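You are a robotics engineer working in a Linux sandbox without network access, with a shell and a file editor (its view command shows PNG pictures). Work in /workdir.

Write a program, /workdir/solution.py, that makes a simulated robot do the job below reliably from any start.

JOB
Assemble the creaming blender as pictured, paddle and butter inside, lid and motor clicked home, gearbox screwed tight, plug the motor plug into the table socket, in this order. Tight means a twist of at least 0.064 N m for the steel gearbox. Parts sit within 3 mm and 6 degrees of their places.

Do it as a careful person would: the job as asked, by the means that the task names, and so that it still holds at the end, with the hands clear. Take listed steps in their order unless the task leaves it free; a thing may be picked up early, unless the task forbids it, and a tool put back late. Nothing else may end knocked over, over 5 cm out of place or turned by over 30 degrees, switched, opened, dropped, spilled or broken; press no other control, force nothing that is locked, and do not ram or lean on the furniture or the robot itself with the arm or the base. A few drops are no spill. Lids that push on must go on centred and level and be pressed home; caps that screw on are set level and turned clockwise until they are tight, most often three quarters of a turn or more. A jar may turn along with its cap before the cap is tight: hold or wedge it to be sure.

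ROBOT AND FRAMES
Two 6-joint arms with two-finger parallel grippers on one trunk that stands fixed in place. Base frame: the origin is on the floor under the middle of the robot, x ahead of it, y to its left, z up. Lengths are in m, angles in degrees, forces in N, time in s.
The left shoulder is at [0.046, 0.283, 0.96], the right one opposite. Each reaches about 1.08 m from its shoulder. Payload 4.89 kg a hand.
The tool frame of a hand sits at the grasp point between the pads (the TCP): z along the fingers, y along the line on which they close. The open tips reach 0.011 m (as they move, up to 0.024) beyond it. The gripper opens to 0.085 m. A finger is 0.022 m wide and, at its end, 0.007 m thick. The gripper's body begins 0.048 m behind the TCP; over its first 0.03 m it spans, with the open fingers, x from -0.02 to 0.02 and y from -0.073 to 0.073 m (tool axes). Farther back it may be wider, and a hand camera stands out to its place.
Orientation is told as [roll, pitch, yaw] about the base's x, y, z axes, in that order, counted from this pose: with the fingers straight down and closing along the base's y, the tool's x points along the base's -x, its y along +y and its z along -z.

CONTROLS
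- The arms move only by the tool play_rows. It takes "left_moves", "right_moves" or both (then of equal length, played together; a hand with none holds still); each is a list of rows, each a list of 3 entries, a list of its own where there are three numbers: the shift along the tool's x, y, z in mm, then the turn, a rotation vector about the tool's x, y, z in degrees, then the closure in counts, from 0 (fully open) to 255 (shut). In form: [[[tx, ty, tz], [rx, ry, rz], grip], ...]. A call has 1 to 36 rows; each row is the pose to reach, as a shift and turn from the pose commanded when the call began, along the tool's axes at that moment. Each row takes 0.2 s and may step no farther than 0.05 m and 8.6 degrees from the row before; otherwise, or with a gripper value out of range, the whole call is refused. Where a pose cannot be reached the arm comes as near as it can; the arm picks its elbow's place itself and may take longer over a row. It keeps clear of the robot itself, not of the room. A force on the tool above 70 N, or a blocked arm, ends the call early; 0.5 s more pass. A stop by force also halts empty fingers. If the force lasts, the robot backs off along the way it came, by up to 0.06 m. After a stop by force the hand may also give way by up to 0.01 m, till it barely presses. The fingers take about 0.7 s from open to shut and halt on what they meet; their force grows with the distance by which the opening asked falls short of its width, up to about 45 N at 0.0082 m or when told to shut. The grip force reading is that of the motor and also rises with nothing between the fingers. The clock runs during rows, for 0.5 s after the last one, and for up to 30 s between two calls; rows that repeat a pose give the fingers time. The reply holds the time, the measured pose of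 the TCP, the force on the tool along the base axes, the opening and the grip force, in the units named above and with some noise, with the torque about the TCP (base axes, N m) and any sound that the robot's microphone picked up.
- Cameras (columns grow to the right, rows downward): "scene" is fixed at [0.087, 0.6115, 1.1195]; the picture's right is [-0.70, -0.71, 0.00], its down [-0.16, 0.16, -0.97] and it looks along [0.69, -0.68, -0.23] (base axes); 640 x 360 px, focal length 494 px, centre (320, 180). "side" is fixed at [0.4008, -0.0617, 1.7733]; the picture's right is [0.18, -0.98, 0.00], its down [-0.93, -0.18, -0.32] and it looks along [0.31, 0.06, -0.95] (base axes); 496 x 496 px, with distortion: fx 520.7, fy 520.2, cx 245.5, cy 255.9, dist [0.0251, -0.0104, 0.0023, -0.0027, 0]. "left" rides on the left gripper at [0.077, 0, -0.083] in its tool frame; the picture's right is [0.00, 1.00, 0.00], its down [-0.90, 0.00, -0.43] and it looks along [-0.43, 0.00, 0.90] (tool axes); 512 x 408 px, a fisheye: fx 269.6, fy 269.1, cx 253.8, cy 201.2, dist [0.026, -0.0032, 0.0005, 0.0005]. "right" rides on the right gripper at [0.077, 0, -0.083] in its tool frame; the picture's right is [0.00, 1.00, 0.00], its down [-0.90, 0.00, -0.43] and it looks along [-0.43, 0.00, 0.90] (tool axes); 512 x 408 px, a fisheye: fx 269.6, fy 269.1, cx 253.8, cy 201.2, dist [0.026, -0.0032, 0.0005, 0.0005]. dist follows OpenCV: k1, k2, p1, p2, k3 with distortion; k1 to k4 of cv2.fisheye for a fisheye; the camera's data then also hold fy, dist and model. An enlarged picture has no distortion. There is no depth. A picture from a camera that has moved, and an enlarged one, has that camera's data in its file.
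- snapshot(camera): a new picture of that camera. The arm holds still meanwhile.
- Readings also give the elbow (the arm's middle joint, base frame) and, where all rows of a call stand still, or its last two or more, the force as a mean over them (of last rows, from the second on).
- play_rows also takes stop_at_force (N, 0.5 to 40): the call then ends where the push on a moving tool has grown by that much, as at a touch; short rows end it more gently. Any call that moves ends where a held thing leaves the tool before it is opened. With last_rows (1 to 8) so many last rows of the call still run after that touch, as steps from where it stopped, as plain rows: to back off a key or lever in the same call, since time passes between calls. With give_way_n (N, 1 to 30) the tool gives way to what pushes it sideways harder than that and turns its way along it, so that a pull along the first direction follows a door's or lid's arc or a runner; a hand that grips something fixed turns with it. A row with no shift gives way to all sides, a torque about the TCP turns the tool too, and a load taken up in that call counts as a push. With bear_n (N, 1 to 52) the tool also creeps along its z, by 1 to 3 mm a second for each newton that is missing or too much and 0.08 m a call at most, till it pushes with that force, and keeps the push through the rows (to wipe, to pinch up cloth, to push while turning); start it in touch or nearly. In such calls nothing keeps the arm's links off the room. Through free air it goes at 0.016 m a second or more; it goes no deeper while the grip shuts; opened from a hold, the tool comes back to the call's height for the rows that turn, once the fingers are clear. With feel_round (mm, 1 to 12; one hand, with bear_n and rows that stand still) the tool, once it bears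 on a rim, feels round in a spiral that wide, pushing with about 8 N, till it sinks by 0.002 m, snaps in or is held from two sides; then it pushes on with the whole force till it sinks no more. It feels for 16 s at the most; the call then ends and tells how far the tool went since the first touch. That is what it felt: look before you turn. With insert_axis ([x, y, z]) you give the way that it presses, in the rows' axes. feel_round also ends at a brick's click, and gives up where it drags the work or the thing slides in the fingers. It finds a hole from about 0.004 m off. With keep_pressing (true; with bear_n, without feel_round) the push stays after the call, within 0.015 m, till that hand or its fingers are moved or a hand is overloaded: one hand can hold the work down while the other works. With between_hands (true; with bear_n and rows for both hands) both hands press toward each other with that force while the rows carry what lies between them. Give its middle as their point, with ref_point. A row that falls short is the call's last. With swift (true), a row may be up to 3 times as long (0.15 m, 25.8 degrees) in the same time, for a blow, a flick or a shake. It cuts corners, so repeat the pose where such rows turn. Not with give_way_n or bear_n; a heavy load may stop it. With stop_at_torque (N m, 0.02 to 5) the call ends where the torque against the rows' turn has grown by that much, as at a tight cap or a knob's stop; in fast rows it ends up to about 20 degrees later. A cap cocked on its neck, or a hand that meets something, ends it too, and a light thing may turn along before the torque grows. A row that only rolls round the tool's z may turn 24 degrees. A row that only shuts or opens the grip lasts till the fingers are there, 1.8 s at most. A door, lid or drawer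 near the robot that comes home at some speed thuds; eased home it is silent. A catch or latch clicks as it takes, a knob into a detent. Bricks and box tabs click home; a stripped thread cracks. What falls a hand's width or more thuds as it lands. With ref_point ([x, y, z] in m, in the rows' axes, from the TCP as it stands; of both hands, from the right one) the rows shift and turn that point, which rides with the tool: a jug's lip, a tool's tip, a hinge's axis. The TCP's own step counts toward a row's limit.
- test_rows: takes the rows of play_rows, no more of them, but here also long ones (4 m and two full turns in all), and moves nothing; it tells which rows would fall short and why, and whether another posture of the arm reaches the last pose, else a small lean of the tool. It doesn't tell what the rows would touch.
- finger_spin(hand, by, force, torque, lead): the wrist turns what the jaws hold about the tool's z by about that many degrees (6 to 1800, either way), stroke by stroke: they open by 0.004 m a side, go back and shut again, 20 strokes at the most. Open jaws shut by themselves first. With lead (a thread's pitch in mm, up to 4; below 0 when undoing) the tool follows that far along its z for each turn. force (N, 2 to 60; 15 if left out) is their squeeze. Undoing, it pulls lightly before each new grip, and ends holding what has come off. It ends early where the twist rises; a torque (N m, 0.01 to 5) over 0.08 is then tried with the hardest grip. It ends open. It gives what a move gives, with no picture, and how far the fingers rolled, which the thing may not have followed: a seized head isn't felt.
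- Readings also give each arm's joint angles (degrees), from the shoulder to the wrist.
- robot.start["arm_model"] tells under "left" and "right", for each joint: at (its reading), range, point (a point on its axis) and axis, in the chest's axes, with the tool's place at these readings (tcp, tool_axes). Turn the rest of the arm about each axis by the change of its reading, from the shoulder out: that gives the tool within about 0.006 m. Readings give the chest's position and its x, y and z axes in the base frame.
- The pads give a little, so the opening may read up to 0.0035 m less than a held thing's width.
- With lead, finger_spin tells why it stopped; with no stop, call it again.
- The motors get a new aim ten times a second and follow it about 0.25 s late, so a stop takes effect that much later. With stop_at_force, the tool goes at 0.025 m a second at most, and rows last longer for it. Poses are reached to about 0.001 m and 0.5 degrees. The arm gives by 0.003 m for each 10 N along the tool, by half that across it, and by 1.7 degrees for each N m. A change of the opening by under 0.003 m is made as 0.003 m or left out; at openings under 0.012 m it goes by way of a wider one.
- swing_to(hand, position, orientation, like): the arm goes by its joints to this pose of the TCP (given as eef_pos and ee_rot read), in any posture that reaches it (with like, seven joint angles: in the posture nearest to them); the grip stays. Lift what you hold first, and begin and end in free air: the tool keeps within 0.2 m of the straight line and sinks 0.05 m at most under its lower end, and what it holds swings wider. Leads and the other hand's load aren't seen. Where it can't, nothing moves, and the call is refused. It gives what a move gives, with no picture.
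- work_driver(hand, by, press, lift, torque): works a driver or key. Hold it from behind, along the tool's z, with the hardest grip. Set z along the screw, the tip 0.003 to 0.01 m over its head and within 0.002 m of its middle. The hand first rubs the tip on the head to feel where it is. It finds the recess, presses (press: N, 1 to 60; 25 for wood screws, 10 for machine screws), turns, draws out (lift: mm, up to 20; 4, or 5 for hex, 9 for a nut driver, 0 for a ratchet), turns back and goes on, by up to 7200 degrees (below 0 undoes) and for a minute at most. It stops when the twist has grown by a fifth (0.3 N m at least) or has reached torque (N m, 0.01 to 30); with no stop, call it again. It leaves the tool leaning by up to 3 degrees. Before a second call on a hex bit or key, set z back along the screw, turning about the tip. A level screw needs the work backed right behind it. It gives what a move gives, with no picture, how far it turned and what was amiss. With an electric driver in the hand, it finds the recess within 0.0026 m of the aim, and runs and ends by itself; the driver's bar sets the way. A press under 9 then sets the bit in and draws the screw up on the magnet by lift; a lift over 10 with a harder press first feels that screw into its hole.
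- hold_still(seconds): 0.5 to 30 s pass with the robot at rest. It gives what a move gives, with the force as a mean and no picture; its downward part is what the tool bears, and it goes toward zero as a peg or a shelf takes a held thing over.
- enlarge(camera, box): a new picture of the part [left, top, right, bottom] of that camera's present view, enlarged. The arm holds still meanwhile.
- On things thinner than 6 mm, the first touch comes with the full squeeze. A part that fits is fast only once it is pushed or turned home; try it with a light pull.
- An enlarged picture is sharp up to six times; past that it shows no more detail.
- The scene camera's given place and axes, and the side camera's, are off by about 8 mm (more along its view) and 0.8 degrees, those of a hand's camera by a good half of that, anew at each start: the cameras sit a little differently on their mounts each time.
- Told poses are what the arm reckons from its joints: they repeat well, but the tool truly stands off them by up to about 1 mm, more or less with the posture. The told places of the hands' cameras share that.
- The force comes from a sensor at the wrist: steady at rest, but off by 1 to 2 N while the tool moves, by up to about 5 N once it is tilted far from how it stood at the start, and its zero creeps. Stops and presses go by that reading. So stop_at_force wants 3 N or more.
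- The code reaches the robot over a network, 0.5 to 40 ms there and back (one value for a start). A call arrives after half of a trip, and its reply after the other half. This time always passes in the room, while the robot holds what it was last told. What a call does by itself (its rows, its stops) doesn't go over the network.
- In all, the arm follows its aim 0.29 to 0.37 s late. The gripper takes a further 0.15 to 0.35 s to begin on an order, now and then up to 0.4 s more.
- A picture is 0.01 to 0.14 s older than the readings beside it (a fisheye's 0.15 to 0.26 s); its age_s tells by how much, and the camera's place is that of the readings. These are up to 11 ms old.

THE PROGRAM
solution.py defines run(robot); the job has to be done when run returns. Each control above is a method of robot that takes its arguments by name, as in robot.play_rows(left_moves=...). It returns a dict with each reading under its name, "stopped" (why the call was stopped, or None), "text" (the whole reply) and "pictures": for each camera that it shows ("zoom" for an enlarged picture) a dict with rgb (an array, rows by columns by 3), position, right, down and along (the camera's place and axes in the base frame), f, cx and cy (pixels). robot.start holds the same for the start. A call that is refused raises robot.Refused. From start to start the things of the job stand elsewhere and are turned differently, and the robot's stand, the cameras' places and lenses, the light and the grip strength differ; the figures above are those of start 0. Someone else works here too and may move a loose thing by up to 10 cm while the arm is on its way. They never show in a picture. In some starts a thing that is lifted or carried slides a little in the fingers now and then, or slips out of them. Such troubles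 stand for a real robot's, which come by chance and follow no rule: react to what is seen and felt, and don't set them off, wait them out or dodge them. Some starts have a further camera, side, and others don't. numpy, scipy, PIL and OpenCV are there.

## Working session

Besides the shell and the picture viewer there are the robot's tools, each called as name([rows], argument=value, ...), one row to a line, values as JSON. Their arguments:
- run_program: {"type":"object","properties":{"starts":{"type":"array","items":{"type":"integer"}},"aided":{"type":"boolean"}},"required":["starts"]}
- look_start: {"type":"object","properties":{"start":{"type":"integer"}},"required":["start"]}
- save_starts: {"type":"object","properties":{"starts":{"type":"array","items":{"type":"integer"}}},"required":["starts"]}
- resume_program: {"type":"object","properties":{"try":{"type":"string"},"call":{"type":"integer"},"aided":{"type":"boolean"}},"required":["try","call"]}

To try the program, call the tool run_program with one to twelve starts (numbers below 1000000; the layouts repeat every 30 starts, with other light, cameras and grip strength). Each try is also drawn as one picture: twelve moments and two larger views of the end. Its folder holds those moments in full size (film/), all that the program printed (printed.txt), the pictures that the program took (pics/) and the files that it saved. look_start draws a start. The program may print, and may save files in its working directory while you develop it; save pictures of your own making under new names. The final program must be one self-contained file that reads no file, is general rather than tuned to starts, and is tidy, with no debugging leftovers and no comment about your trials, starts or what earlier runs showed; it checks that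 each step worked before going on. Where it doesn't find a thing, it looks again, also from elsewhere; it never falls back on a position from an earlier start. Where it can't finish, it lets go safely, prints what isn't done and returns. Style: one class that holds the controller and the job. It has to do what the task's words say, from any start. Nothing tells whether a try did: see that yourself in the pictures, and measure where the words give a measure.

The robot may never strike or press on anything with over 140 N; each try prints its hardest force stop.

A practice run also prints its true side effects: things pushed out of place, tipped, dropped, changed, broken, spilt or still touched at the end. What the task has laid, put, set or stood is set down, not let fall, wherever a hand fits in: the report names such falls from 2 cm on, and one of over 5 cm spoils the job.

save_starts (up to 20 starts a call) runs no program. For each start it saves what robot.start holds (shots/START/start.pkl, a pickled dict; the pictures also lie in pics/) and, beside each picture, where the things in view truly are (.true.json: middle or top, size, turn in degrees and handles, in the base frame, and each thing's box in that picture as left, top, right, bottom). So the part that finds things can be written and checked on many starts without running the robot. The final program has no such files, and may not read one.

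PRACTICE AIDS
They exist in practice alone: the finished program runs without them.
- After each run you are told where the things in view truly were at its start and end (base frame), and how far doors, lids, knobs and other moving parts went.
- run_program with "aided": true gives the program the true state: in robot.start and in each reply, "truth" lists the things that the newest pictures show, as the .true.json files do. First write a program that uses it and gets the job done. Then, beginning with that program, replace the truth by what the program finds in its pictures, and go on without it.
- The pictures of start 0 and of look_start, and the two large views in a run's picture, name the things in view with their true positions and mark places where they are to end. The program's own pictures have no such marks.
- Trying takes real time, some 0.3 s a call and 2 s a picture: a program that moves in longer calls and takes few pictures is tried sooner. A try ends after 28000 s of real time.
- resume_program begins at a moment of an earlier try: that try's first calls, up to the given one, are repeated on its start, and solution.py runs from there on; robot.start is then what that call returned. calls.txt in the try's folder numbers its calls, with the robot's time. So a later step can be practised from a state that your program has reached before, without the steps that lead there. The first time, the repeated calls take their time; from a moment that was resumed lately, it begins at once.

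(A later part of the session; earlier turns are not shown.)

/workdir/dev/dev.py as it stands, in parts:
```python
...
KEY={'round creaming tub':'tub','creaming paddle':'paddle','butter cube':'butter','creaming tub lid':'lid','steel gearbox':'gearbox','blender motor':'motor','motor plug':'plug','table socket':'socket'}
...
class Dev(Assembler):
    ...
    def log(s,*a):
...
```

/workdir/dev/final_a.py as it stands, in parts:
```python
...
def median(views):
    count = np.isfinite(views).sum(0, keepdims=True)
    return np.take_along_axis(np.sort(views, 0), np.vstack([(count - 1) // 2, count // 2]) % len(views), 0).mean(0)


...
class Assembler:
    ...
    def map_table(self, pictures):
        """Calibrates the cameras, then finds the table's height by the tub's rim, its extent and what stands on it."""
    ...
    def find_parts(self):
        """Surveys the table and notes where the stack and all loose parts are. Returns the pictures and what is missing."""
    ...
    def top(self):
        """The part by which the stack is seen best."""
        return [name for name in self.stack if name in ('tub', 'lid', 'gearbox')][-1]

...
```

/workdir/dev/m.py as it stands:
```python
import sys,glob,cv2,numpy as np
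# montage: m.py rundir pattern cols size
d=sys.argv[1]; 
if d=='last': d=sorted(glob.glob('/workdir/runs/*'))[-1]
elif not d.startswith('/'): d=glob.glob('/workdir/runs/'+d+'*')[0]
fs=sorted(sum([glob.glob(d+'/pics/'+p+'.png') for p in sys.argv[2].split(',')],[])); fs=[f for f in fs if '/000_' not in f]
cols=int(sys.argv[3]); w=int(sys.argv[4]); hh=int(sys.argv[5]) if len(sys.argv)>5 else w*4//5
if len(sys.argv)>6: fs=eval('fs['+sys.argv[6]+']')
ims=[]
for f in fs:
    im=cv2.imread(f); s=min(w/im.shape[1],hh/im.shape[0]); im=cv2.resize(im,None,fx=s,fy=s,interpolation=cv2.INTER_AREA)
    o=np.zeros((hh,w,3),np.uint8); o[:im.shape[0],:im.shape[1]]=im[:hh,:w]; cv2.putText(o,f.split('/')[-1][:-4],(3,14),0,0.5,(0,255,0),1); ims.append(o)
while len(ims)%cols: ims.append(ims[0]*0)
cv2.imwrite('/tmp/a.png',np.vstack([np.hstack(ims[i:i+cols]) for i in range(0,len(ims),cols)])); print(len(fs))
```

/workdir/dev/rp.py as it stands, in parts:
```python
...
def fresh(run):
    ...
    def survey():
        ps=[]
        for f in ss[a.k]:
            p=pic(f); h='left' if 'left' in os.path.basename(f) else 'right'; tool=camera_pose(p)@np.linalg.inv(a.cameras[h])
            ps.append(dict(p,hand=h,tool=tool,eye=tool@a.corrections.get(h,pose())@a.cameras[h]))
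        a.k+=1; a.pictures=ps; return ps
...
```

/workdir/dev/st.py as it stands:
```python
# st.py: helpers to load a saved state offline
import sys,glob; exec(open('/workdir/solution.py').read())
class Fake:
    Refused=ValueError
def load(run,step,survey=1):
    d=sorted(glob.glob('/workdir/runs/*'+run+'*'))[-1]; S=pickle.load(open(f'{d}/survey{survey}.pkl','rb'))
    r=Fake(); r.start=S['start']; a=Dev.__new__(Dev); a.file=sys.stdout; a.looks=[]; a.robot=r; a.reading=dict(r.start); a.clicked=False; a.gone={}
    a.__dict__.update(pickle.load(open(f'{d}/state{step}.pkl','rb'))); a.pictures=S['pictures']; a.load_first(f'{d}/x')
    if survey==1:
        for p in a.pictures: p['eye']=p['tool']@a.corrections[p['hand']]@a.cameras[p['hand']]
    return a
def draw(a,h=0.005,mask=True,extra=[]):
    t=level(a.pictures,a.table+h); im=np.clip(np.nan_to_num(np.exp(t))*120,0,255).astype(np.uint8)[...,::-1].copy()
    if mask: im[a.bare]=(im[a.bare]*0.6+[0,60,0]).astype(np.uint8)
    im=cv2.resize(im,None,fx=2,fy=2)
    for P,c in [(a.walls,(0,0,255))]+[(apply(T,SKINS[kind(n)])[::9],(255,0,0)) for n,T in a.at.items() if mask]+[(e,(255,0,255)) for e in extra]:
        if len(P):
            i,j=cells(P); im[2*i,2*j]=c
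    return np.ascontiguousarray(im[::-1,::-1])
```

View /tmp/b.png

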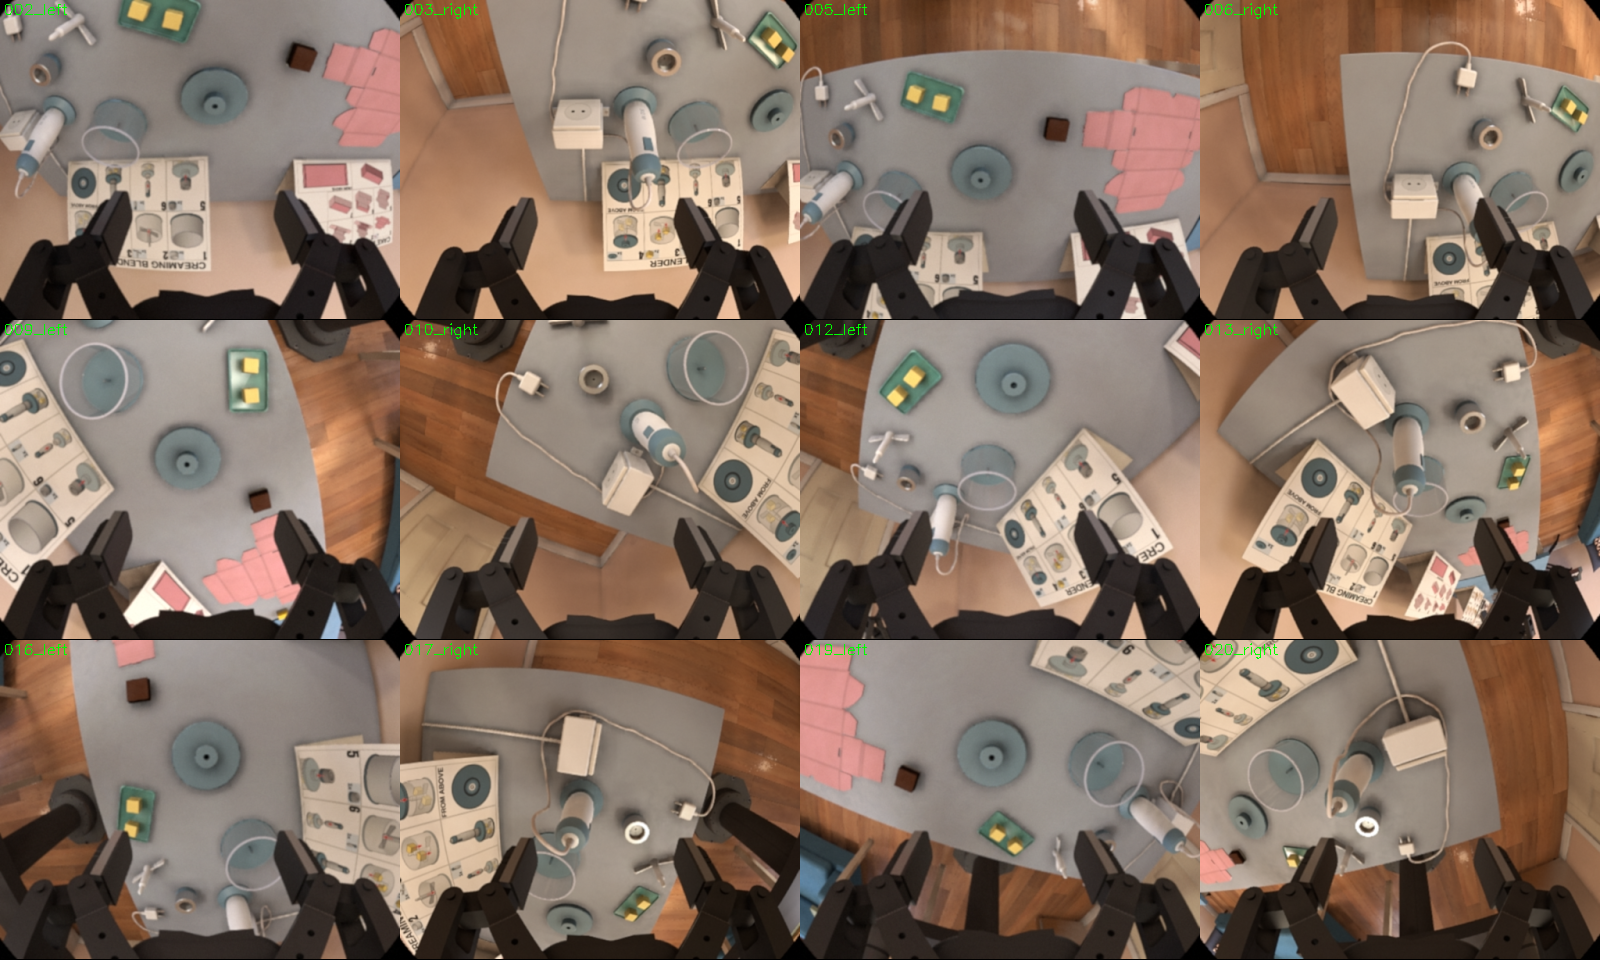

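```bash
cd /workdir; cat > /tmp/t.py <<'E'
exec(open('/workdir/dev/rp.py').read())
for run in ('026_start114','026_start98'):
    a=fresh(run); print([len(s) for s in a.ss])
    print(a.find_parts()[1],a.table); cv2.imwrite('/tmp/%s.png'%run,np.hstack([draw(a),draw(a,0.03,False)]))
E
python3 /tmp/t.py; ls runs/026_start114/pics | grep zoom.png | tr '\n' ' '; python3 dev/m.py 026_start114 '*zoom' 7 280 280
```

```text
[12, 12, 12, 12, 12]
#0 0s detect tub 1 [0.55] 0 0
#0 0s detect socket 20 [0.36 0.18 0.15 0.15] 0 0
#0 0s detect holder 3 [0.48 0.26 0.17] 0 0
#0 0s detect lid 10 [0.42 0.21 0.18 0.17] 0 0
#0 0s detect gearbox 6 [0.57 0.42 0.29 0.19] 0 0
#0 0s detect motor 3 [0.64 0.28 0.1 ] 1 92
#0 0s detect plug 6 [0.5  0.4  0.25 0.22] 0 0
#0 0s detect paddle 66 [0.28 0.27 0.26 0.26] 25 94
#0 0s detect butter 1 11 [0.28 0.26 0.23 0.21] 3 0
#0 0s detect butter 2 11 [0.28 0.26 0.23 0.21] 3 0
['socket', 'paddle', 'butter 1', 'butter 2'] 0.7387924362673696
[12, 12]
#0 0s detect tub 2 [0.51 0.1 ] 0 0
#0 0s detect socket 20 [0.37 0.15 0.13 0.13] 0 0
#0 0s detect holder 4 [0.43 0.19 0.17 0.15] 0 0
#0 0s detect lid 8 [0.46 0.17 0.16 0.16] 0 0
#0 0s detect gearbox 18 [0.49 0.37 0.33 0.32] 0 0
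#0 0s detect motor 3 [0.64 0.25 0.1 ] 1 92
#0 0s detect plug 2 [0.62 0.46] 0 0
#0 0s detect paddle 20 [0.41 0.29 0.22 0.21] 0 0
#0 0s detect butter 1 1 [0.55] 0 0
#0 0s detect butter 2 1 [0.57] 0 0
[] 0.738560896580543
070_zoom.png 077_zoom.png 079_zoom.png 081_zoom.png 089_zoom.png 092_zoom.png 094_zoom.png 102_zoom.png 104_zoom.png 107_zoom.png 109_zoom.png 117_zoom.png 119_zoom.png 127_zoom.png 130_zoom.png 159_zoom.png 168_zoom.png 171_zoom.png 18
```

View /tmp/a.png

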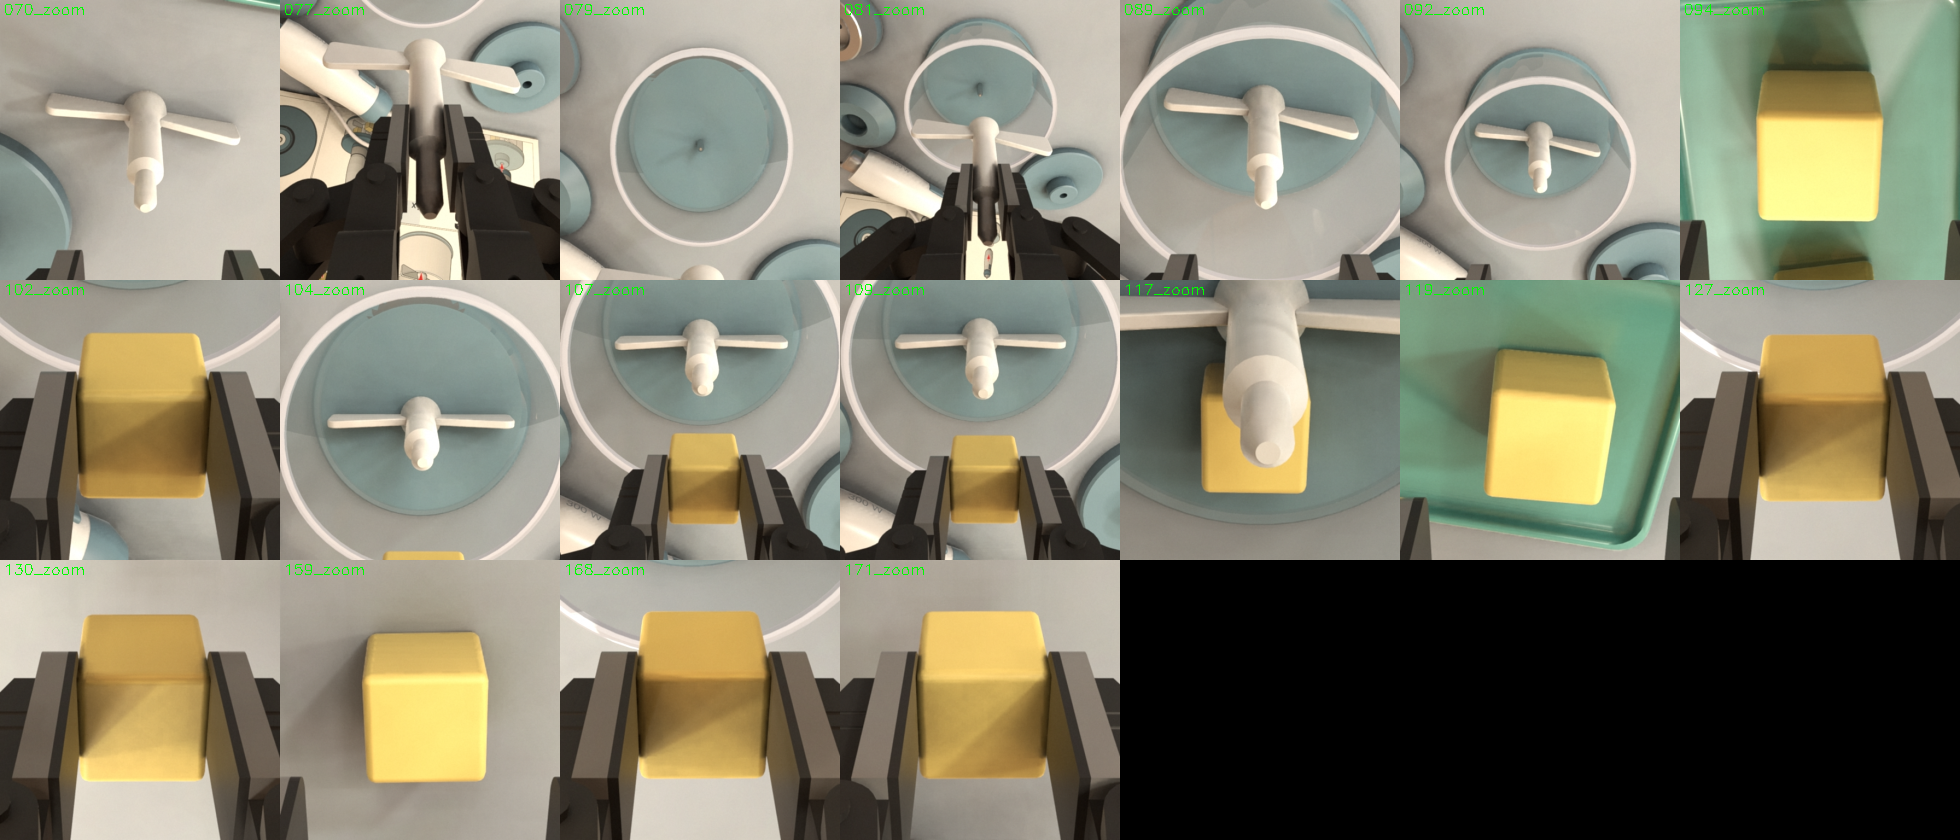

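View /tmp/026_start114.png

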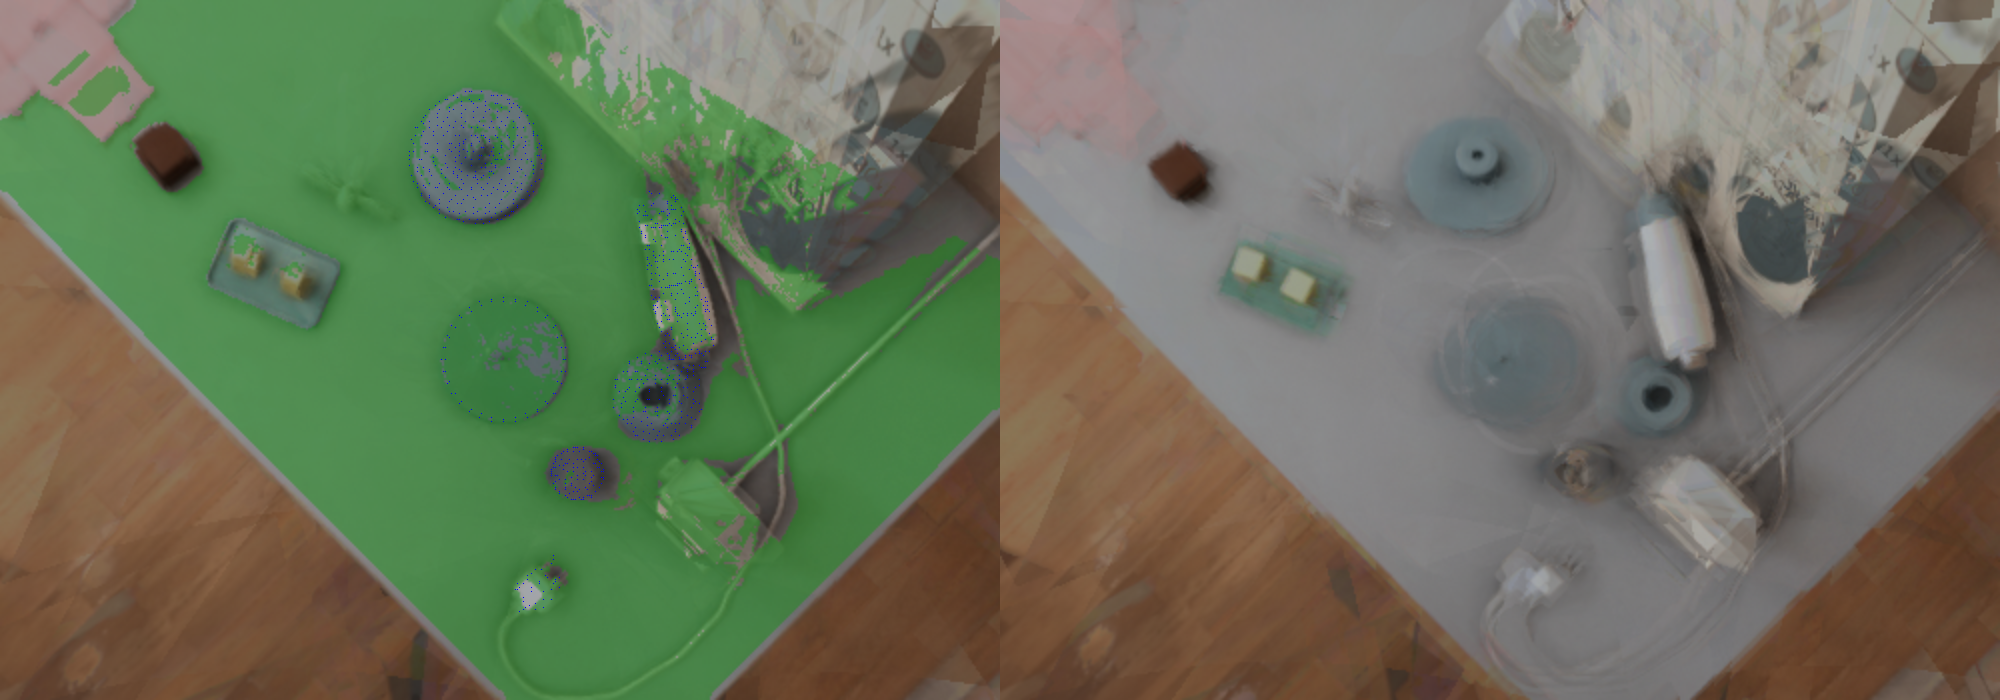

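save_starts(starts=[1000,1001,1002,1003,1004,1005,1006,1007,1008,1009,1010,1011,1012,1013,1014,1015,1016,1017,1018,1019])

```text
shots/1000: start.pkl, pics/000_scene.true.json, pics/000_right.true.json, pics/000_left.true.json, pics/000_side.true.json
shots/1001: start.pkl, pics/000_scene.true.json, pics/000_right.true.json, pics/000_left.true.json, pics/000_side.true.json
shots/1002: start.pkl, pics/000_scene.true.json, pics/000_right.true.json, pics/000_left.true.json, pics/000_side.true.json
shots/1003: start.pkl, pics/000_scene.true.json, pics/000_right.true.json, pics/000_left.true.json, pics/000_side.true.json
shots/1004: start.pkl, pics/000_scene.true.json, pics/000_right.true.json, pics/000_left.true.json, pics/000_side.true.json
shots/1005: start.pkl, pics/000_scene.true.json, pics/000_right.true.json, pics/000_left.true.json, pics/000_side.true.json
shots/1006: start.pkl, pics/000_scene.true.json, pics/000_right.true.json, pics/000_left.true.json, pics/000_side.true.json
shots/1007: start.pkl, pics/000_scene.true.json, pics/000_right.true.json, pics/000_left.true.json, pics/000_side.true.json
shots/1008: start.pkl, pics/000_scene.true.json, pics/000_right.true.json, pics/000_left.true.json, pics/000_side.true.json
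shots/1009: start.pkl, pics/000_scene.true.json, pics/000_right.true.json, pics/000_left.true.json, pics/000_side.true.json
shots/1010: start.pkl, pics/000_scene.true.json, pics/000_right.true.json, pics/000_left.true.json, pics/000_side.true.json
shots/1011: start.pkl, pics/000_scene.true.json, pics/000_right.true.json, pics/000_left.true.json, pics/000_side.true.json
shots/1012: start.pkl, pics/000_scene.true.json, pics/000_right.true.json, pics/000_left.true.json, pics/000_side.true.json
shots/1013: start.pkl, pics/000_scene.true.json, pics/000_right.true.json, pics/000_left.true.json, pics/000_side.true.json
shots/1014: start.pkl, pics/000_scene.true.json, pics/000_right.true.json, pics/000_left.true.json, pics/000_side.true.json
shots/1015: start.pkl, pics/000_scene.true.json, pics/000_right.true.json, pics/000_left.true.json, pics/000_side.true.json
shots/1016: start.pkl, pics/000_scene.true.json, pics/000_right.true.json, pics/000_left.true.json, pics/000_side.true.json
shots/1017: start.pkl, pics/000_scene.true.json, pics/000_right.true.json, pics/000_left.true.json, pics/000_side.true.json
shots/1018: start.pkl, pics/000_scene.true.json, pics/000_right.true.json, pics/000_left.true.json, pics/000_side.true.json
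shots/1019: start.pkl, pics/000_scene.true.json, pics/000_right.true.json, pics/000_left.true.json, pics/000_side.true.json
```

```bash
cd /workdir; python3 -c "
import cv2,json
for f in ['070','094','104']:
    print(cv2.imread('runs/026_start114/pics/%s_zoom.png'%f).shape, json.load(open('runs/026_start114/pics/%s_zoom.json'%f)))
"; ls runs | wc -l; ls runs/*/survey*.pkl | wc -l; du -sh runs shots; df -h . | tail -1
```

```text
(512, 512, 3) {'position': [0.8653, 0.2384, 0.9659], 'right': [0.252, 0.9677, -0.0013], 'down': [0.7901, -0.205, 0.5778], 'along': [0.5589, -0.1465, -0.8162], 'f': 788.3, 'cx': 261.9, 'cy': 375.7, 'age_s': 0.25}
(512, 512, 3) {'position': [0.8375, 0.1886, 0.917], 'right': [-0.8917, 0.4526, -0.0], 'down': [0.4088, 0.8054, 0.4293], 'along': [0.1943, 0.3828, -0.9032], 'f': 1453.5, 'cx': 235.0, 'cy': 254.1, 'age_s': 0.24}
(512, 512, 3) {'position': [0.7596, 0.0898, 1.0082], 'right': [0.6394, 0.7688, -0.0082], 'down': [0.6948, -0.5733, 0.4342], 'along': [0.3291, -0.2833, -0.9008], 'f': 798.1, 'cx': 244.5, 'cy': 467.1, 'age_s': 0.261}
72
115
4.3G	runs
193M	shots
/dev/vda        252G  6.4G   75G   8% /
```

save_starts(starts=[1020,1021,1022,1023,1024,1025,1026,1027,1028,1029,1030,1031,1032,1033,1034,1035,1036,1037,1038,1039])

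```text
shots/1020: start.pkl, pics/000_scene.true.json, pics/000_right.true.json, pics/000_left.true.json, pics/000_side.true.json
shots/1021: start.pkl, pics/000_scene.true.json, pics/000_right.true.json, pics/000_left.true.json, pics/000_side.true.json
shots/1022: start.pkl, pics/000_scene.true.json, pics/000_right.true.json, pics/000_left.true.json, pics/000_side.true.json
shots/1023: start.pkl, pics/000_scene.true.json, pics/000_right.true.json, pics/000_left.true.json, pics/000_side.true.json
shots/1024: start.pkl, pics/000_scene.true.json, pics/000_right.true.json, pics/000_left.true.json, pics/000_side.true.json
shots/1025: start.pkl, pics/000_scene.true.json, pics/000_right.true.json, pics/000_left.true.json, pics/000_side.true.json
shots/1026: start.pkl, pics/000_scene.true.json, pics/000_right.true.json, pics/000_left.true.json, pics/000_side.true.json
shots/1027: start.pkl, pics/000_scene.true.json, pics/000_right.true.json, pics/000_left.true.json, pics/000_side.true.json
shots/1028: start.pkl, pics/000_scene.true.json, pics/000_right.true.json, pics/000_left.true.json, pics/000_side.true.json
shots/1029: start.pkl, pics/000_scene.true.json, pics/000_right.true.json, pics/000_left.true.json, pics/000_side.true.json
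shots/1030: start.pkl, pics/000_scene.true.json, pics/000_right.true.json, pics/000_left.true.json, pics/000_side.true.json
shots/1031: start.pkl, pics/000_scene.true.json, pics/000_right.true.json, pics/000_left.true.json, pics/000_side.true.json
shots/1032: start.pkl, pics/000_scene.true.json, pics/000_right.true.json, pics/000_left.true.json, pics/000_side.true.json
shots/1033: start.pkl, pics/000_scene.true.json, pics/000_right.true.json, pics/000_left.true.json, pics/000_side.true.json
shots/1034: start.pkl, pics/000_scene.true.json, pics/000_right.true.json, pics/000_left.true.json, pics/000_side.true.json
shots/1035: start.pkl, pics/000_scene.true.json, pics/000_right.true.json, pics/000_left.true.json, pics/000_side.true.json
shots/1036: start.pkl, pics/000_scene.true.json, pics/000_right.true.json, pics/000_left.true.json, pics/000_side.true.json
shots/1037: start.pkl, pics/000_scene.true.json, pics/000_right.true.json, pics/000_left.true.json, pics/000_side.true.json
shots/1038: start.pkl, pics/000_scene.true.json, pics/000_right.true.json, pics/000_left.true.json, pics/000_side.true.json
shots/1039: start.pkl, pics/000_scene.true.json, pics/000_right.true.json, pics/000_left.true.json, pics/000_side.true.json
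```

save_starts(starts=[1040,1041,1042,1043,1044,1045,1046,1047,1048,1049,1050,1051,1052,1053,1054,1055,1056,1057,1058,1059])

```text
shots/1040: start.pkl, pics/000_scene.true.json, pics/000_right.true.json, pics/000_left.true.json, pics/000_side.true.json
shots/1041: start.pkl, pics/000_scene.true.json, pics/000_right.true.json, pics/000_left.true.json, pics/000_side.true.json
shots/1042: start.pkl, pics/000_scene.true.json, pics/000_right.true.json, pics/000_left.true.json, pics/000_side.true.json
shots/1043: start.pkl, pics/000_scene.true.json, pics/000_right.true.json, pics/000_left.true.json, pics/000_side.true.json
shots/1044: start.pkl, pics/000_scene.true.json, pics/000_right.true.json, pics/000_left.true.json, pics/000_side.true.json
shots/1045: start.pkl, pics/000_scene.true.json, pics/000_right.true.json, pics/000_left.true.json, pics/000_side.true.json
shots/1046: start.pkl, pics/000_scene.true.json, pics/000_right.true.json, pics/000_left.true.json, pics/000_side.true.json
shots/1047: start.pkl, pics/000_scene.true.json, pics/000_right.true.json, pics/000_left.true.json, pics/000_side.true.json
shots/1048: start.pkl, pics/000_scene.true.json, pics/000_right.true.json, pics/000_left.true.json, pics/000_side.true.json
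shots/1049: start.pkl, pics/000_scene.true.json, pics/000_right.true.json, pics/000_left.true.json, pics/000_side.true.json
shots/1050: start.pkl, pics/000_scene.true.json, pics/000_right.true.json, pics/000_left.true.json, pics/000_side.true.json
shots/1051: start.pkl, pics/000_scene.true.json, pics/000_right.true.json, pics/000_left.true.json, pics/000_side.true.json
shots/1052: start.pkl, pics/000_scene.true.json, pics/000_right.true.json, pics/000_left.true.json, pics/000_side.true.json
shots/1053: start.pkl, pics/000_scene.true.json, pics/000_right.true.json, pics/000_left.true.json, pics/000_side.true.json
shots/1054: start.pkl, pics/000_scene.true.json, pics/000_right.true.json, pics/000_left.true.json, pics/000_side.true.json
shots/1055: start.pkl, pics/000_scene.true.json, pics/000_right.true.json, pics/000_left.true.json, pics/000_side.true.json
shots/1056: start.pkl, pics/000_scene.true.json, pics/000_right.true.json, pics/000_left.true.json, pics/000_side.true.json
shots/1057: start.pkl, pics/000_scene.true.json, pics/000_right.true.json, pics/000_left.true.json, pics/000_side.true.json
shots/1058: start.pkl, pics/000_scene.true.json, pics/000_right.true.json, pics/000_left.true.json, pics/000_side.true.json
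shots/1059: start.pkl, pics/000_scene.true.json, pics/000_right.true.json, pics/000_left.true.json, pics/000_side.true.json
```

save_starts(starts=[1060,1061,1062,1063,1064,1065,1066,1067,1068,1069,1070,1071,1072,1073,1074,1075,1076,1077,1078,1079])

```text
shots/1060: start.pkl, pics/000_scene.true.json, pics/000_right.true.json, pics/000_left.true.json, pics/000_side.true.json
shots/1061: start.pkl, pics/000_scene.true.json, pics/000_right.true.json, pics/000_left.true.json, pics/000_side.true.json
shots/1062: start.pkl, pics/000_scene.true.json, pics/000_right.true.json, pics/000_left.true.json, pics/000_side.true.json
shots/1063: start.pkl, pics/000_scene.true.json, pics/000_right.true.json, pics/000_left.true.json, pics/000_side.true.json
shots/1064: start.pkl, pics/000_scene.true.json, pics/000_right.true.json, pics/000_left.true.json, pics/000_side.true.json
shots/1065: start.pkl, pics/000_scene.true.json, pics/000_right.true.json, pics/000_left.true.json, pics/000_side.true.json
shots/1066: start.pkl, pics/000_scene.true.json, pics/000_right.true.json, pics/000_left.true.json, pics/000_side.true.json
shots/1067: start.pkl, pics/000_scene.true.json, pics/000_right.true.json, pics/000_left.true.json, pics/000_side.true.json
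shots/1068: start.pkl, pics/000_scene.true.json, pics/000_right.true.json, pics/000_left.true.json, pics/000_side.true.json
shots/1069: start.pkl, pics/000_scene.true.json, pics/000_right.true.json, pics/000_left.true.json, pics/000_side.true.json
shots/1070: start.pkl, pics/000_scene.true.json, pics/000_right.true.json, pics/000_left.true.json, pics/000_side.true.json
shots/1071: start.pkl, pics/000_scene.true.json, pics/000_right.true.json, pics/000_left.true.json, pics/000_side.true.json
shots/1072: start.pkl, pics/000_scene.true.json, pics/000_right.true.json, pics/000_left.true.json, pics/000_side.true.json
shots/1073: start.pkl, pics/000_scene.true.json, pics/000_right.true.json, pics/000_left.true.json, pics/000_side.true.json
shots/1074: start.pkl, pics/000_scene.true.json, pics/000_right.true.json, pics/000_left.true.json, pics/000_side.true.json
shots/1075: start.pkl, pics/000_scene.true.json, pics/000_right.true.json, pics/000_left.true.json, pics/000_side.true.json
shots/1076: start.pkl, pics/000_scene.true.json, pics/000_right.true.json, pics/000_left.true.json, pics/000_side.true.json
shots/1077: start.pkl, pics/000_scene.true.json, pics/000_right.true.json, pics/000_left.true.json, pics/000_side.true.json
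shots/1078: start.pkl, pics/000_scene.true.json, pics/000_right.true.json, pics/000_left.true.json, pics/000_side.true.json
shots/1079: start.pkl, pics/000_scene.true.json, pics/000_right.true.json, pics/000_left.true.json, pics/000_side.true.json
```

save_starts(starts=[1080,1081,1082,1083,1084,1085,1086,1087,1088,1089,1090,1091,1092,1093,1094,1095,1096,1097,1098,1099])

```text
shots/1080: start.pkl, pics/000_scene.true.json, pics/000_right.true.json, pics/000_left.true.json, pics/000_side.true.json
shots/1081: start.pkl, pics/000_scene.true.json, pics/000_right.true.json, pics/000_left.true.json, pics/000_side.true.json
shots/1082: start.pkl, pics/000_scene.true.json, pics/000_right.true.json, pics/000_left.true.json, pics/000_side.true.json
shots/1083: start.pkl, pics/000_scene.true.json, pics/000_right.true.json, pics/000_left.true.json, pics/000_side.true.json
shots/1084: start.pkl, pics/000_scene.true.json, pics/000_right.true.json, pics/000_left.true.json, pics/000_side.true.json
shots/1085: start.pkl, pics/000_scene.true.json, pics/000_right.true.json, pics/000_left.true.json, pics/000_side.true.json
shots/1086: start.pkl, pics/000_scene.true.json, pics/000_right.true.json, pics/000_left.true.json, pics/000_side.true.json
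shots/1087: start.pkl, pics/000_scene.true.json, pics/000_right.true.json, pics/000_left.true.json, pics/000_side.true.json
shots/1088: start.pkl, pics/000_scene.true.json, pics/000_right.true.json, pics/000_left.true.json, pics/000_side.true.json
shots/1089: start.pkl, pics/000_scene.true.json, pics/000_right.true.json, pics/000_left.true.json, pics/000_side.true.json
shots/1090: start.pkl, pics/000_scene.true.json, pics/000_right.true.json, pics/000_left.true.json, pics/000_side.true.json
shots/1091: start.pkl, pics/000_scene.true.json, pics/000_right.true.json, pics/000_left.true.json, pics/000_side.true.json
shots/1092: start.pkl, pics/000_scene.true.json, pics/000_right.true.json, pics/000_left.true.json, pics/000_side.true.json
shots/1093: start.pkl, pics/000_scene.true.json, pics/000_right.true.json, pics/000_left.true.json, pics/000_side.true.json
shots/1094: start.pkl, pics/000_scene.true.json, pics/000_right.true.json, pics/000_left.true.json, pics/000_side.true.json
shots/1095: start.pkl, pics/000_scene.true.json, pics/000_right.true.json, pics/000_left.true.json, pics/000_side.true.json
shots/1096: start.pkl, pics/000_scene.true.json, pics/000_right.true.json, pics/000_left.true.json, pics/000_side.true.json
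shots/1097: start.pkl, pics/000_scene.true.json, pics/000_right.true.json, pics/000_left.true.json, pics/000_side.true.json
shots/1098: start.pkl, pics/000_scene.true.json, pics/000_right.true.json, pics/000_left.true.json, pics/000_side.true.json
shots/1099: start.pkl, pics/000_scene.true.json, pics/000_right.true.json, pics/000_left.true.json, pics/000_side.true.json
```

```bash
cd /workdir; cat > dev/light.py <<'E'
import glob,cv2,numpy as np,pickle
rows=[]
for d in sorted(glob.glob('shots/*'))+sorted(glob.glob('runs/0[12]*')):
    n=int(d.split('/')[-1].split('start')[-1]); r=[n]
    for h in('left','right'):
        im=cv2.imread(f'{d}/pics/000_{h}.png')
        if im is None: break
        im=im[...,::-1].astype(np.float32); top=im[:230,100:412].reshape(-1,3); c=np.median(top,0)
        g=im.mean(2); sh=np.percentile(np.abs(cv2.Laplacian(cv2.GaussianBlur(g,(0,0),0.5),cv2.CV_32F)),99.5)/np.percentile(np.abs(cv2.Laplacian(cv2.GaussianBlur(g,(0,0),2.0),cv2.CV_32F)),99.5)
        noise=np.median(np.abs(g-cv2.GaussianBlur(g,(0,0),1.5))[:230,100:412])
        r+=[c.mean(),np.log(c[0]/c[2]),(top.max(1)>250).mean(),sh,noise/c.mean()*100]
    else: rows.append(r)
R=np.array(sorted({r[0]:r for r in rows}.values())); pickle.dump(R,open('/tmp/light.pkl','wb'))
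np.set_printoptions(suppress=True,precision=2,linewidth=160)
print(len(R)); print(np.percentile(R[:,1:],[0,5,25,50,75,95,100],axis=0))
for n in (95,98,103,114,64): print(R[R[:,0]==n][0])
S=R[R[:,0]>=1000]
for name,k,sg in(('bright L',1,-1),('bright R',6,-1),('dark L',1,1),('dark R',6,1),('warm',2,-1),('cold',2,1),('blur L',4,1),('blur R',9,1),('noise L',5,-1),('noise R',10,-1)):
    o=np.argsort(sg*S[:,k])[:5]; print(name,[(int(S[i,0]),round(float(S[i,k]),2)) for i in o])
E
python3 dev/light.py
```

```text
177
[[ 79.33   0.14   0.     3.14   0.35  50.     0.22   0.     3.1    0.42]
 [ 94.33   0.26   0.     3.67   0.54  83.6    0.36   0.     3.51   0.7 ]
 [108.     0.5    0.     4.88   0.72  94.67   0.75   0.     4.56   0.91]
 [119.67   0.65   0.     5.68   0.93 105.     0.85   0.     5.69   1.08]
 [132.33   0.74   0.01   6.67   1.16 114.     0.9    0.01   7.18   1.3 ]
 [154.4    0.82   0.07   8.65   1.49 130.53   0.98   0.02   9.19   1.66]
 [241.33   0.91   0.81   9.85   2.16 163.     1.1    0.06  10.38   1.96]]
[ 95.   113.33   0.63   0.     8.52   0.94 106.33   0.83   0.     4.47   1.67]
[ 98.   118.33   0.76   0.01   5.07   0.82 114.33   1.02   0.02   4.16   1.27]
[103.   112.33   0.47   0.     3.39   0.73  83.67   0.93   0.     4.39   0.81]
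[114.   161.     0.63   0.07   4.78   0.66 136.     0.28   0.     6.96   0.83]
[ 64.   100.67   0.44   0.     7.57   1.36 100.33   0.99   0.01   4.57   1.47]
bright L [(1036, 241.33), (1070, 161.0), (1059, 157.33), (1085, 155.67), (1089, 154.17)]
bright R [(1042, 163.0), (1013, 138.67), (1055, 132.67), (1073, 131.33), (1085, 131.33)]
dark L [(1057, 79.33), (1022, 84.67), (1038, 92.67), (1082, 92.67), (1023, 93.33)]
dark R [(1036, 50.0), (1080, 72.33), (1048, 83.0), (1092, 83.33), (1019, 85.67)]
warm [(1030, 0.87), (1072, 0.85), (1014, 0.84), (1083, 0.82), (1060, 0.82)]
cold [(1036, 0.15), (1053, 0.17), (1070, 0.25), (1006, 0.26), (1084, 0.26)]
blur L [(1091, 3.14), (1068, 3.38), (1040, 3.4), (1056, 3.43), (1028, 3.46)]
blur R [(1088, 3.1), (1066, 3.22), (1062, 3.23), (1025, 3.4), (1076, 3.42)]
noise L [(1029, 1.52), (1087, 1.5), (1034, 1.49), (1019, 1.41), (1082, 1.4)]
noise R [(1061, 1.96), (1023, 1.92), (1083, 1.89), (1048, 1.83), (1003, 1.81)][ WARN:0@6.324] global loadsave.cpp:275 findDecoder imread_('runs/013_start63/pics/000_left.png'): can't open/read file: check file path/integrity
[ WARN:0@7.082] global loadsave.cpp:275 findDecoder imread_('runs/016_start75/pics/000_left.png'): can't open/read file: check file path/integrity
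[ WARN:0@7.082] global loadsave.cpp:275 findDecoder imread_('runs/017_start77/pics/000_left.png'): can't open/read file: check file path/integrity
[ WARN:0@7.495] global loadsave.cpp:275 findDecoder imread_('runs/019_start82/pics/000_left.png'): can't open/read file: check file path/integrity
[ WARN:0@7.496] global loadsave.cpp:275 findDecoder imread_('runs/020_start82/pics/000_left.png'): can't open/read file: check file path/integrity
[ WARN:0@7.496] global loadsave.cpp:275 findDecoder imread_('runs/021_start82/pics/000_left.png'): can't open/read file: check file path/integrity
[ WARN:0@7.496] global loadsave.cpp:275 findDecoder imread_('runs/022_start82/pics/000_left.png'): can't open/read file: check file path/integrity
[ WARN:0@7.496] global loadsave.cpp:275 findDecoder imread_('runs/023_start82/pics/000_left.png'): can't open/read file: check file path/integrity
[ WARN:0@7.932] global loadsave.cpp:275 findDecoder imread_('runs/025_start90/pics/000_left.png'): can't open/read file: check file path/integrity
```

```bash
cd /workdir; python3 -c "
import cv2,numpy as np
ns=[1036,1070,1059,1042,1057,1080,1091,1088]
ims=[]
for n in ns:
    for h in('left','right'):
        im=cv2.resize(cv2.imread(f'shots/{n}/pics/000_{h}.png'),(400,319),interpolation=cv2.INTER_AREA); cv2.putText(im,f'{n} {h}',(4,16),0,.5,(0,255,0),1); ims.append(im)
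cv2.imwrite('/tmp/a.png',np.vstack([np.hstack(ims[i:i+4]) for i in range(0,16,4)]))"
```

```text
(no output)
```

View /tmp/a.png

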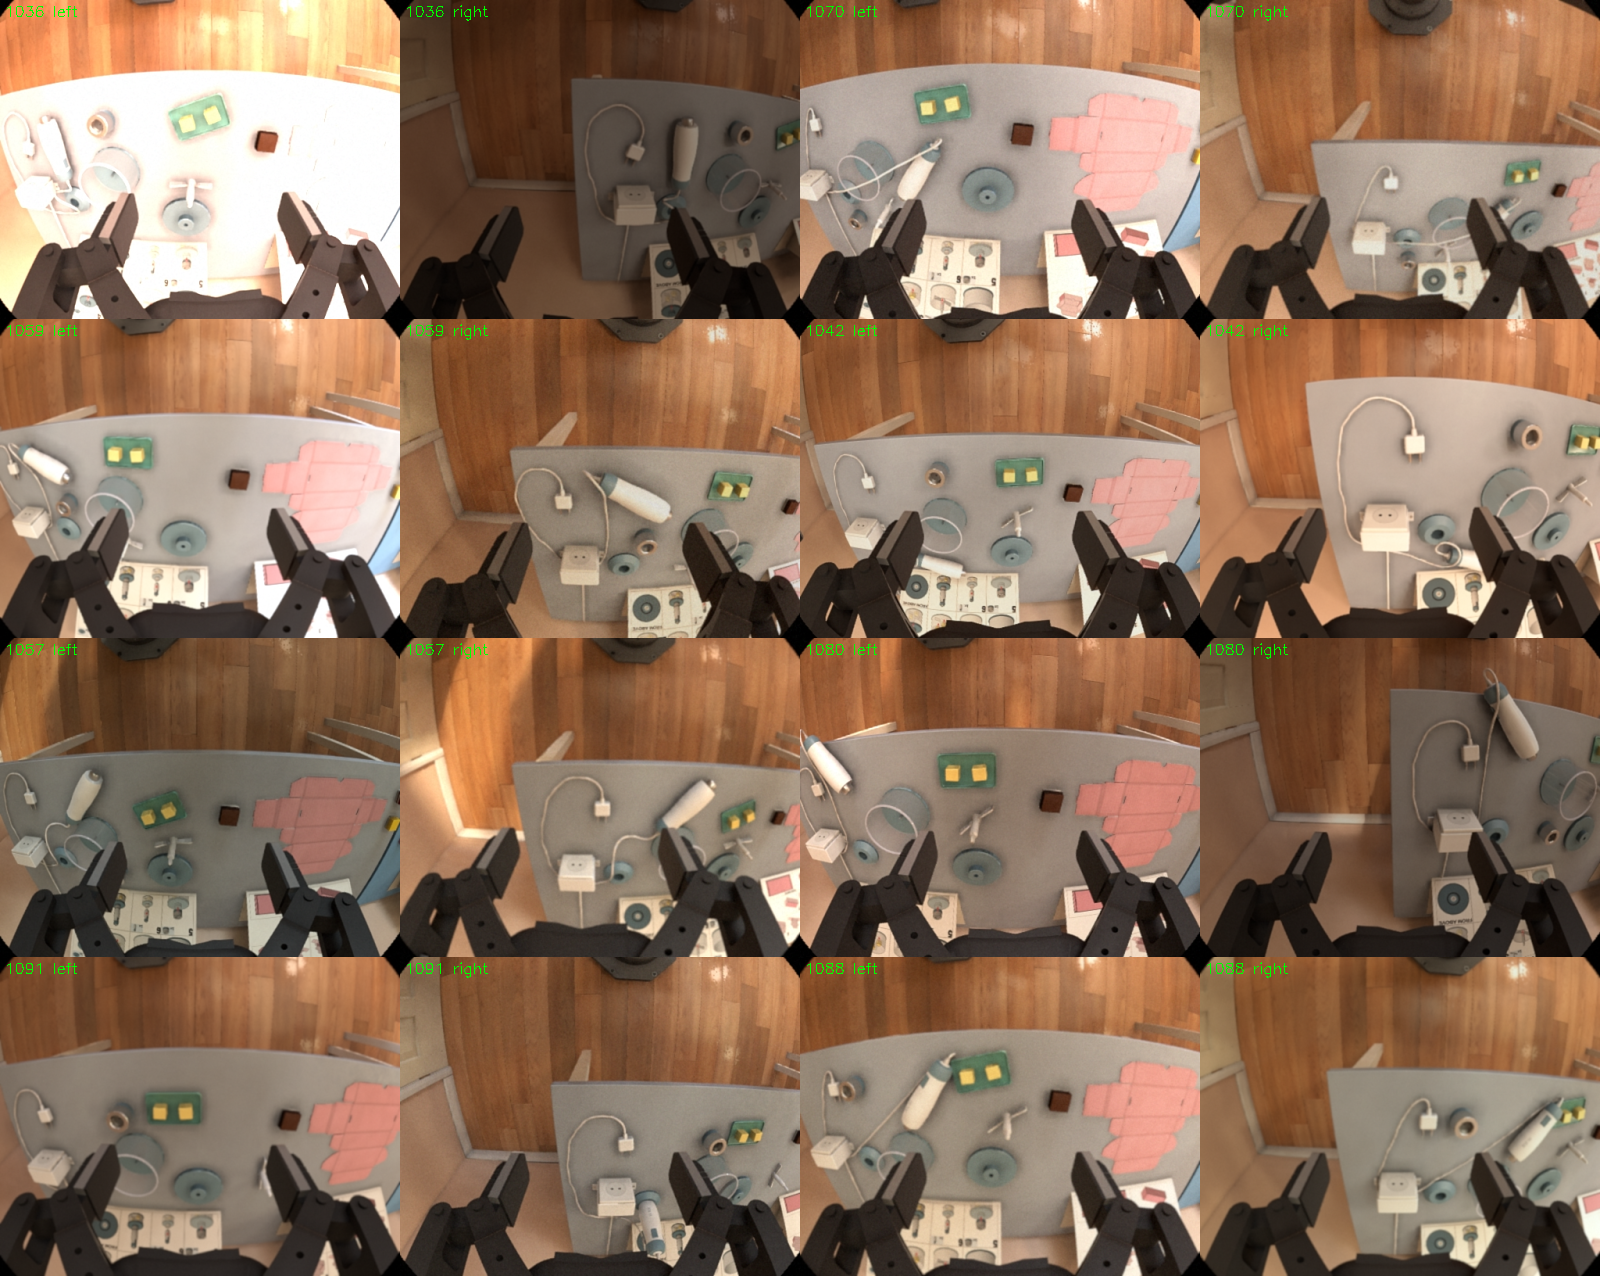

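```bash
cd /workdir; mkdir -p cache; cat > dev/mkcache.py <<'E'
exec(open('/workdir/dev/rp.py').read())
import io
def truth(n):
    out={}
    for m in [n%30]+[k for k in range(1000,1100) if k%30==n%30]:
        for f in glob.glob(f'/workdir/shots/{m}/pics/*.true.json'):
            J=json.load(open(f)); J=J if isinstance(J,list) else J.get('things',J)
            for t in J:
                k=KEY.get(t['name'],'holder' if t['name']=='motor holder' else None)
                if k and not any(np.linalg.norm(np.array(t['centre'])-u['centre'])<0.01 for u in out.get(k,[])): out.setdefault(k,[]).append(t)
    return out
runs=[os.path.basename(d) for d in sorted(glob.glob('/workdir/runs/0*')) if os.path.exists(d+'/pics/002_left.png') and os.path.exists(d+'/pics/020_right.png') and int(os.path.basename(d)[:3])>=11]
seen={int(r.split('start')[1]):r for r in runs}
for n,r in sorted(seen.items())[int(sys.argv[1])::2]:
    if os.path.exists(f'/workdir/cache/{n}.pkl'): continue
    a=fresh(r); a.file=io.StringIO(); ps=a.survey(); a.map_table(ps)
    pickle.dump(dict(run=r,corrections=a.corrections,table=a.table,truth=truth(n)),open(f'/workdir/cache/{n}.pkl','wb')); print(n,len(ps),round(a.table,4),end='; ',flush=True)
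E
head -c 600 shots/7/pics/000_side.true.json; echo; (OMP_NUM_THREADS=1 python3 dev/mkcache.py 0 > /tmp/o0 2>&1 & OMP_NUM_THREADS=1 python3 dev/mkcache.py 1 > /tmp/o1 2>&1; wait); cat /tmp/o0 /tmp/o1
```

```text
{"time_s": 0.0, "things": [{"name": "round creaming tub", "centre": [0.81, 0.02, 0.782], "size": [0.128, 0.128, 0.085], "yaw": -90.0, "tilt": 0, "foot_top_z": [0.74, 0.825], "box": [219, 273, 281, 336]}, {"name": "creaming paddle", "centre": [0.815, 0.241, 0.786], "size": [0.104, 0.024, 0.092], "yaw": 100.0, "tilt": 0, "foot_top_z": [0.74, 0.832], "box": [326, 316, 376, 327]}, {"name": "butter cube", "centre": [0.713, 0.237, 0.757], "size": [0.026, 0.026, 0.026], "yaw": -64.0, "tilt": 0, "foot_top_z": [0.744, 0.77], "box": [347, 267, 364, 282]}, {"name": "butter cube", "centre": [0.733, 0.186,
60 12 0.738; 62 12 0.737; 64 12 0.7392; 66 12 0.7366; 68 12 0.7394; 70 12 0.7398; 72 12 0.7381; 74 12 0.7394; 76 12 0.7384; 78 12 0.738; 80 12 0.7381; 82 12 0.7393; 84 12 0.738; 86 12 0.7415; 88 12 0.7383; 90 12 0.7377; 92 12 0.7389; 97 12 0.7377; 99 12 0.7375; 102 12 0.7382; 114 12 0.7388; 61 12 0.739; 63 12 0.7377; 65 12 0.7389; 67 12 0.7383; 69 12 0.7389; 71 12 0.7391; 73 12 0.7381; 75 12 0.738; 77 12 0.7391; 79 12 0.7381; 81 12 0.7377; 83 12 0.7389; 85 12 0.7384; 87 12 0.7388; 89 12 0.74; 91 12 0.7386; 95 12 0.7403; 98 12 0.7386; 101 12 0.7394; 103 12 0.7378; 
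```

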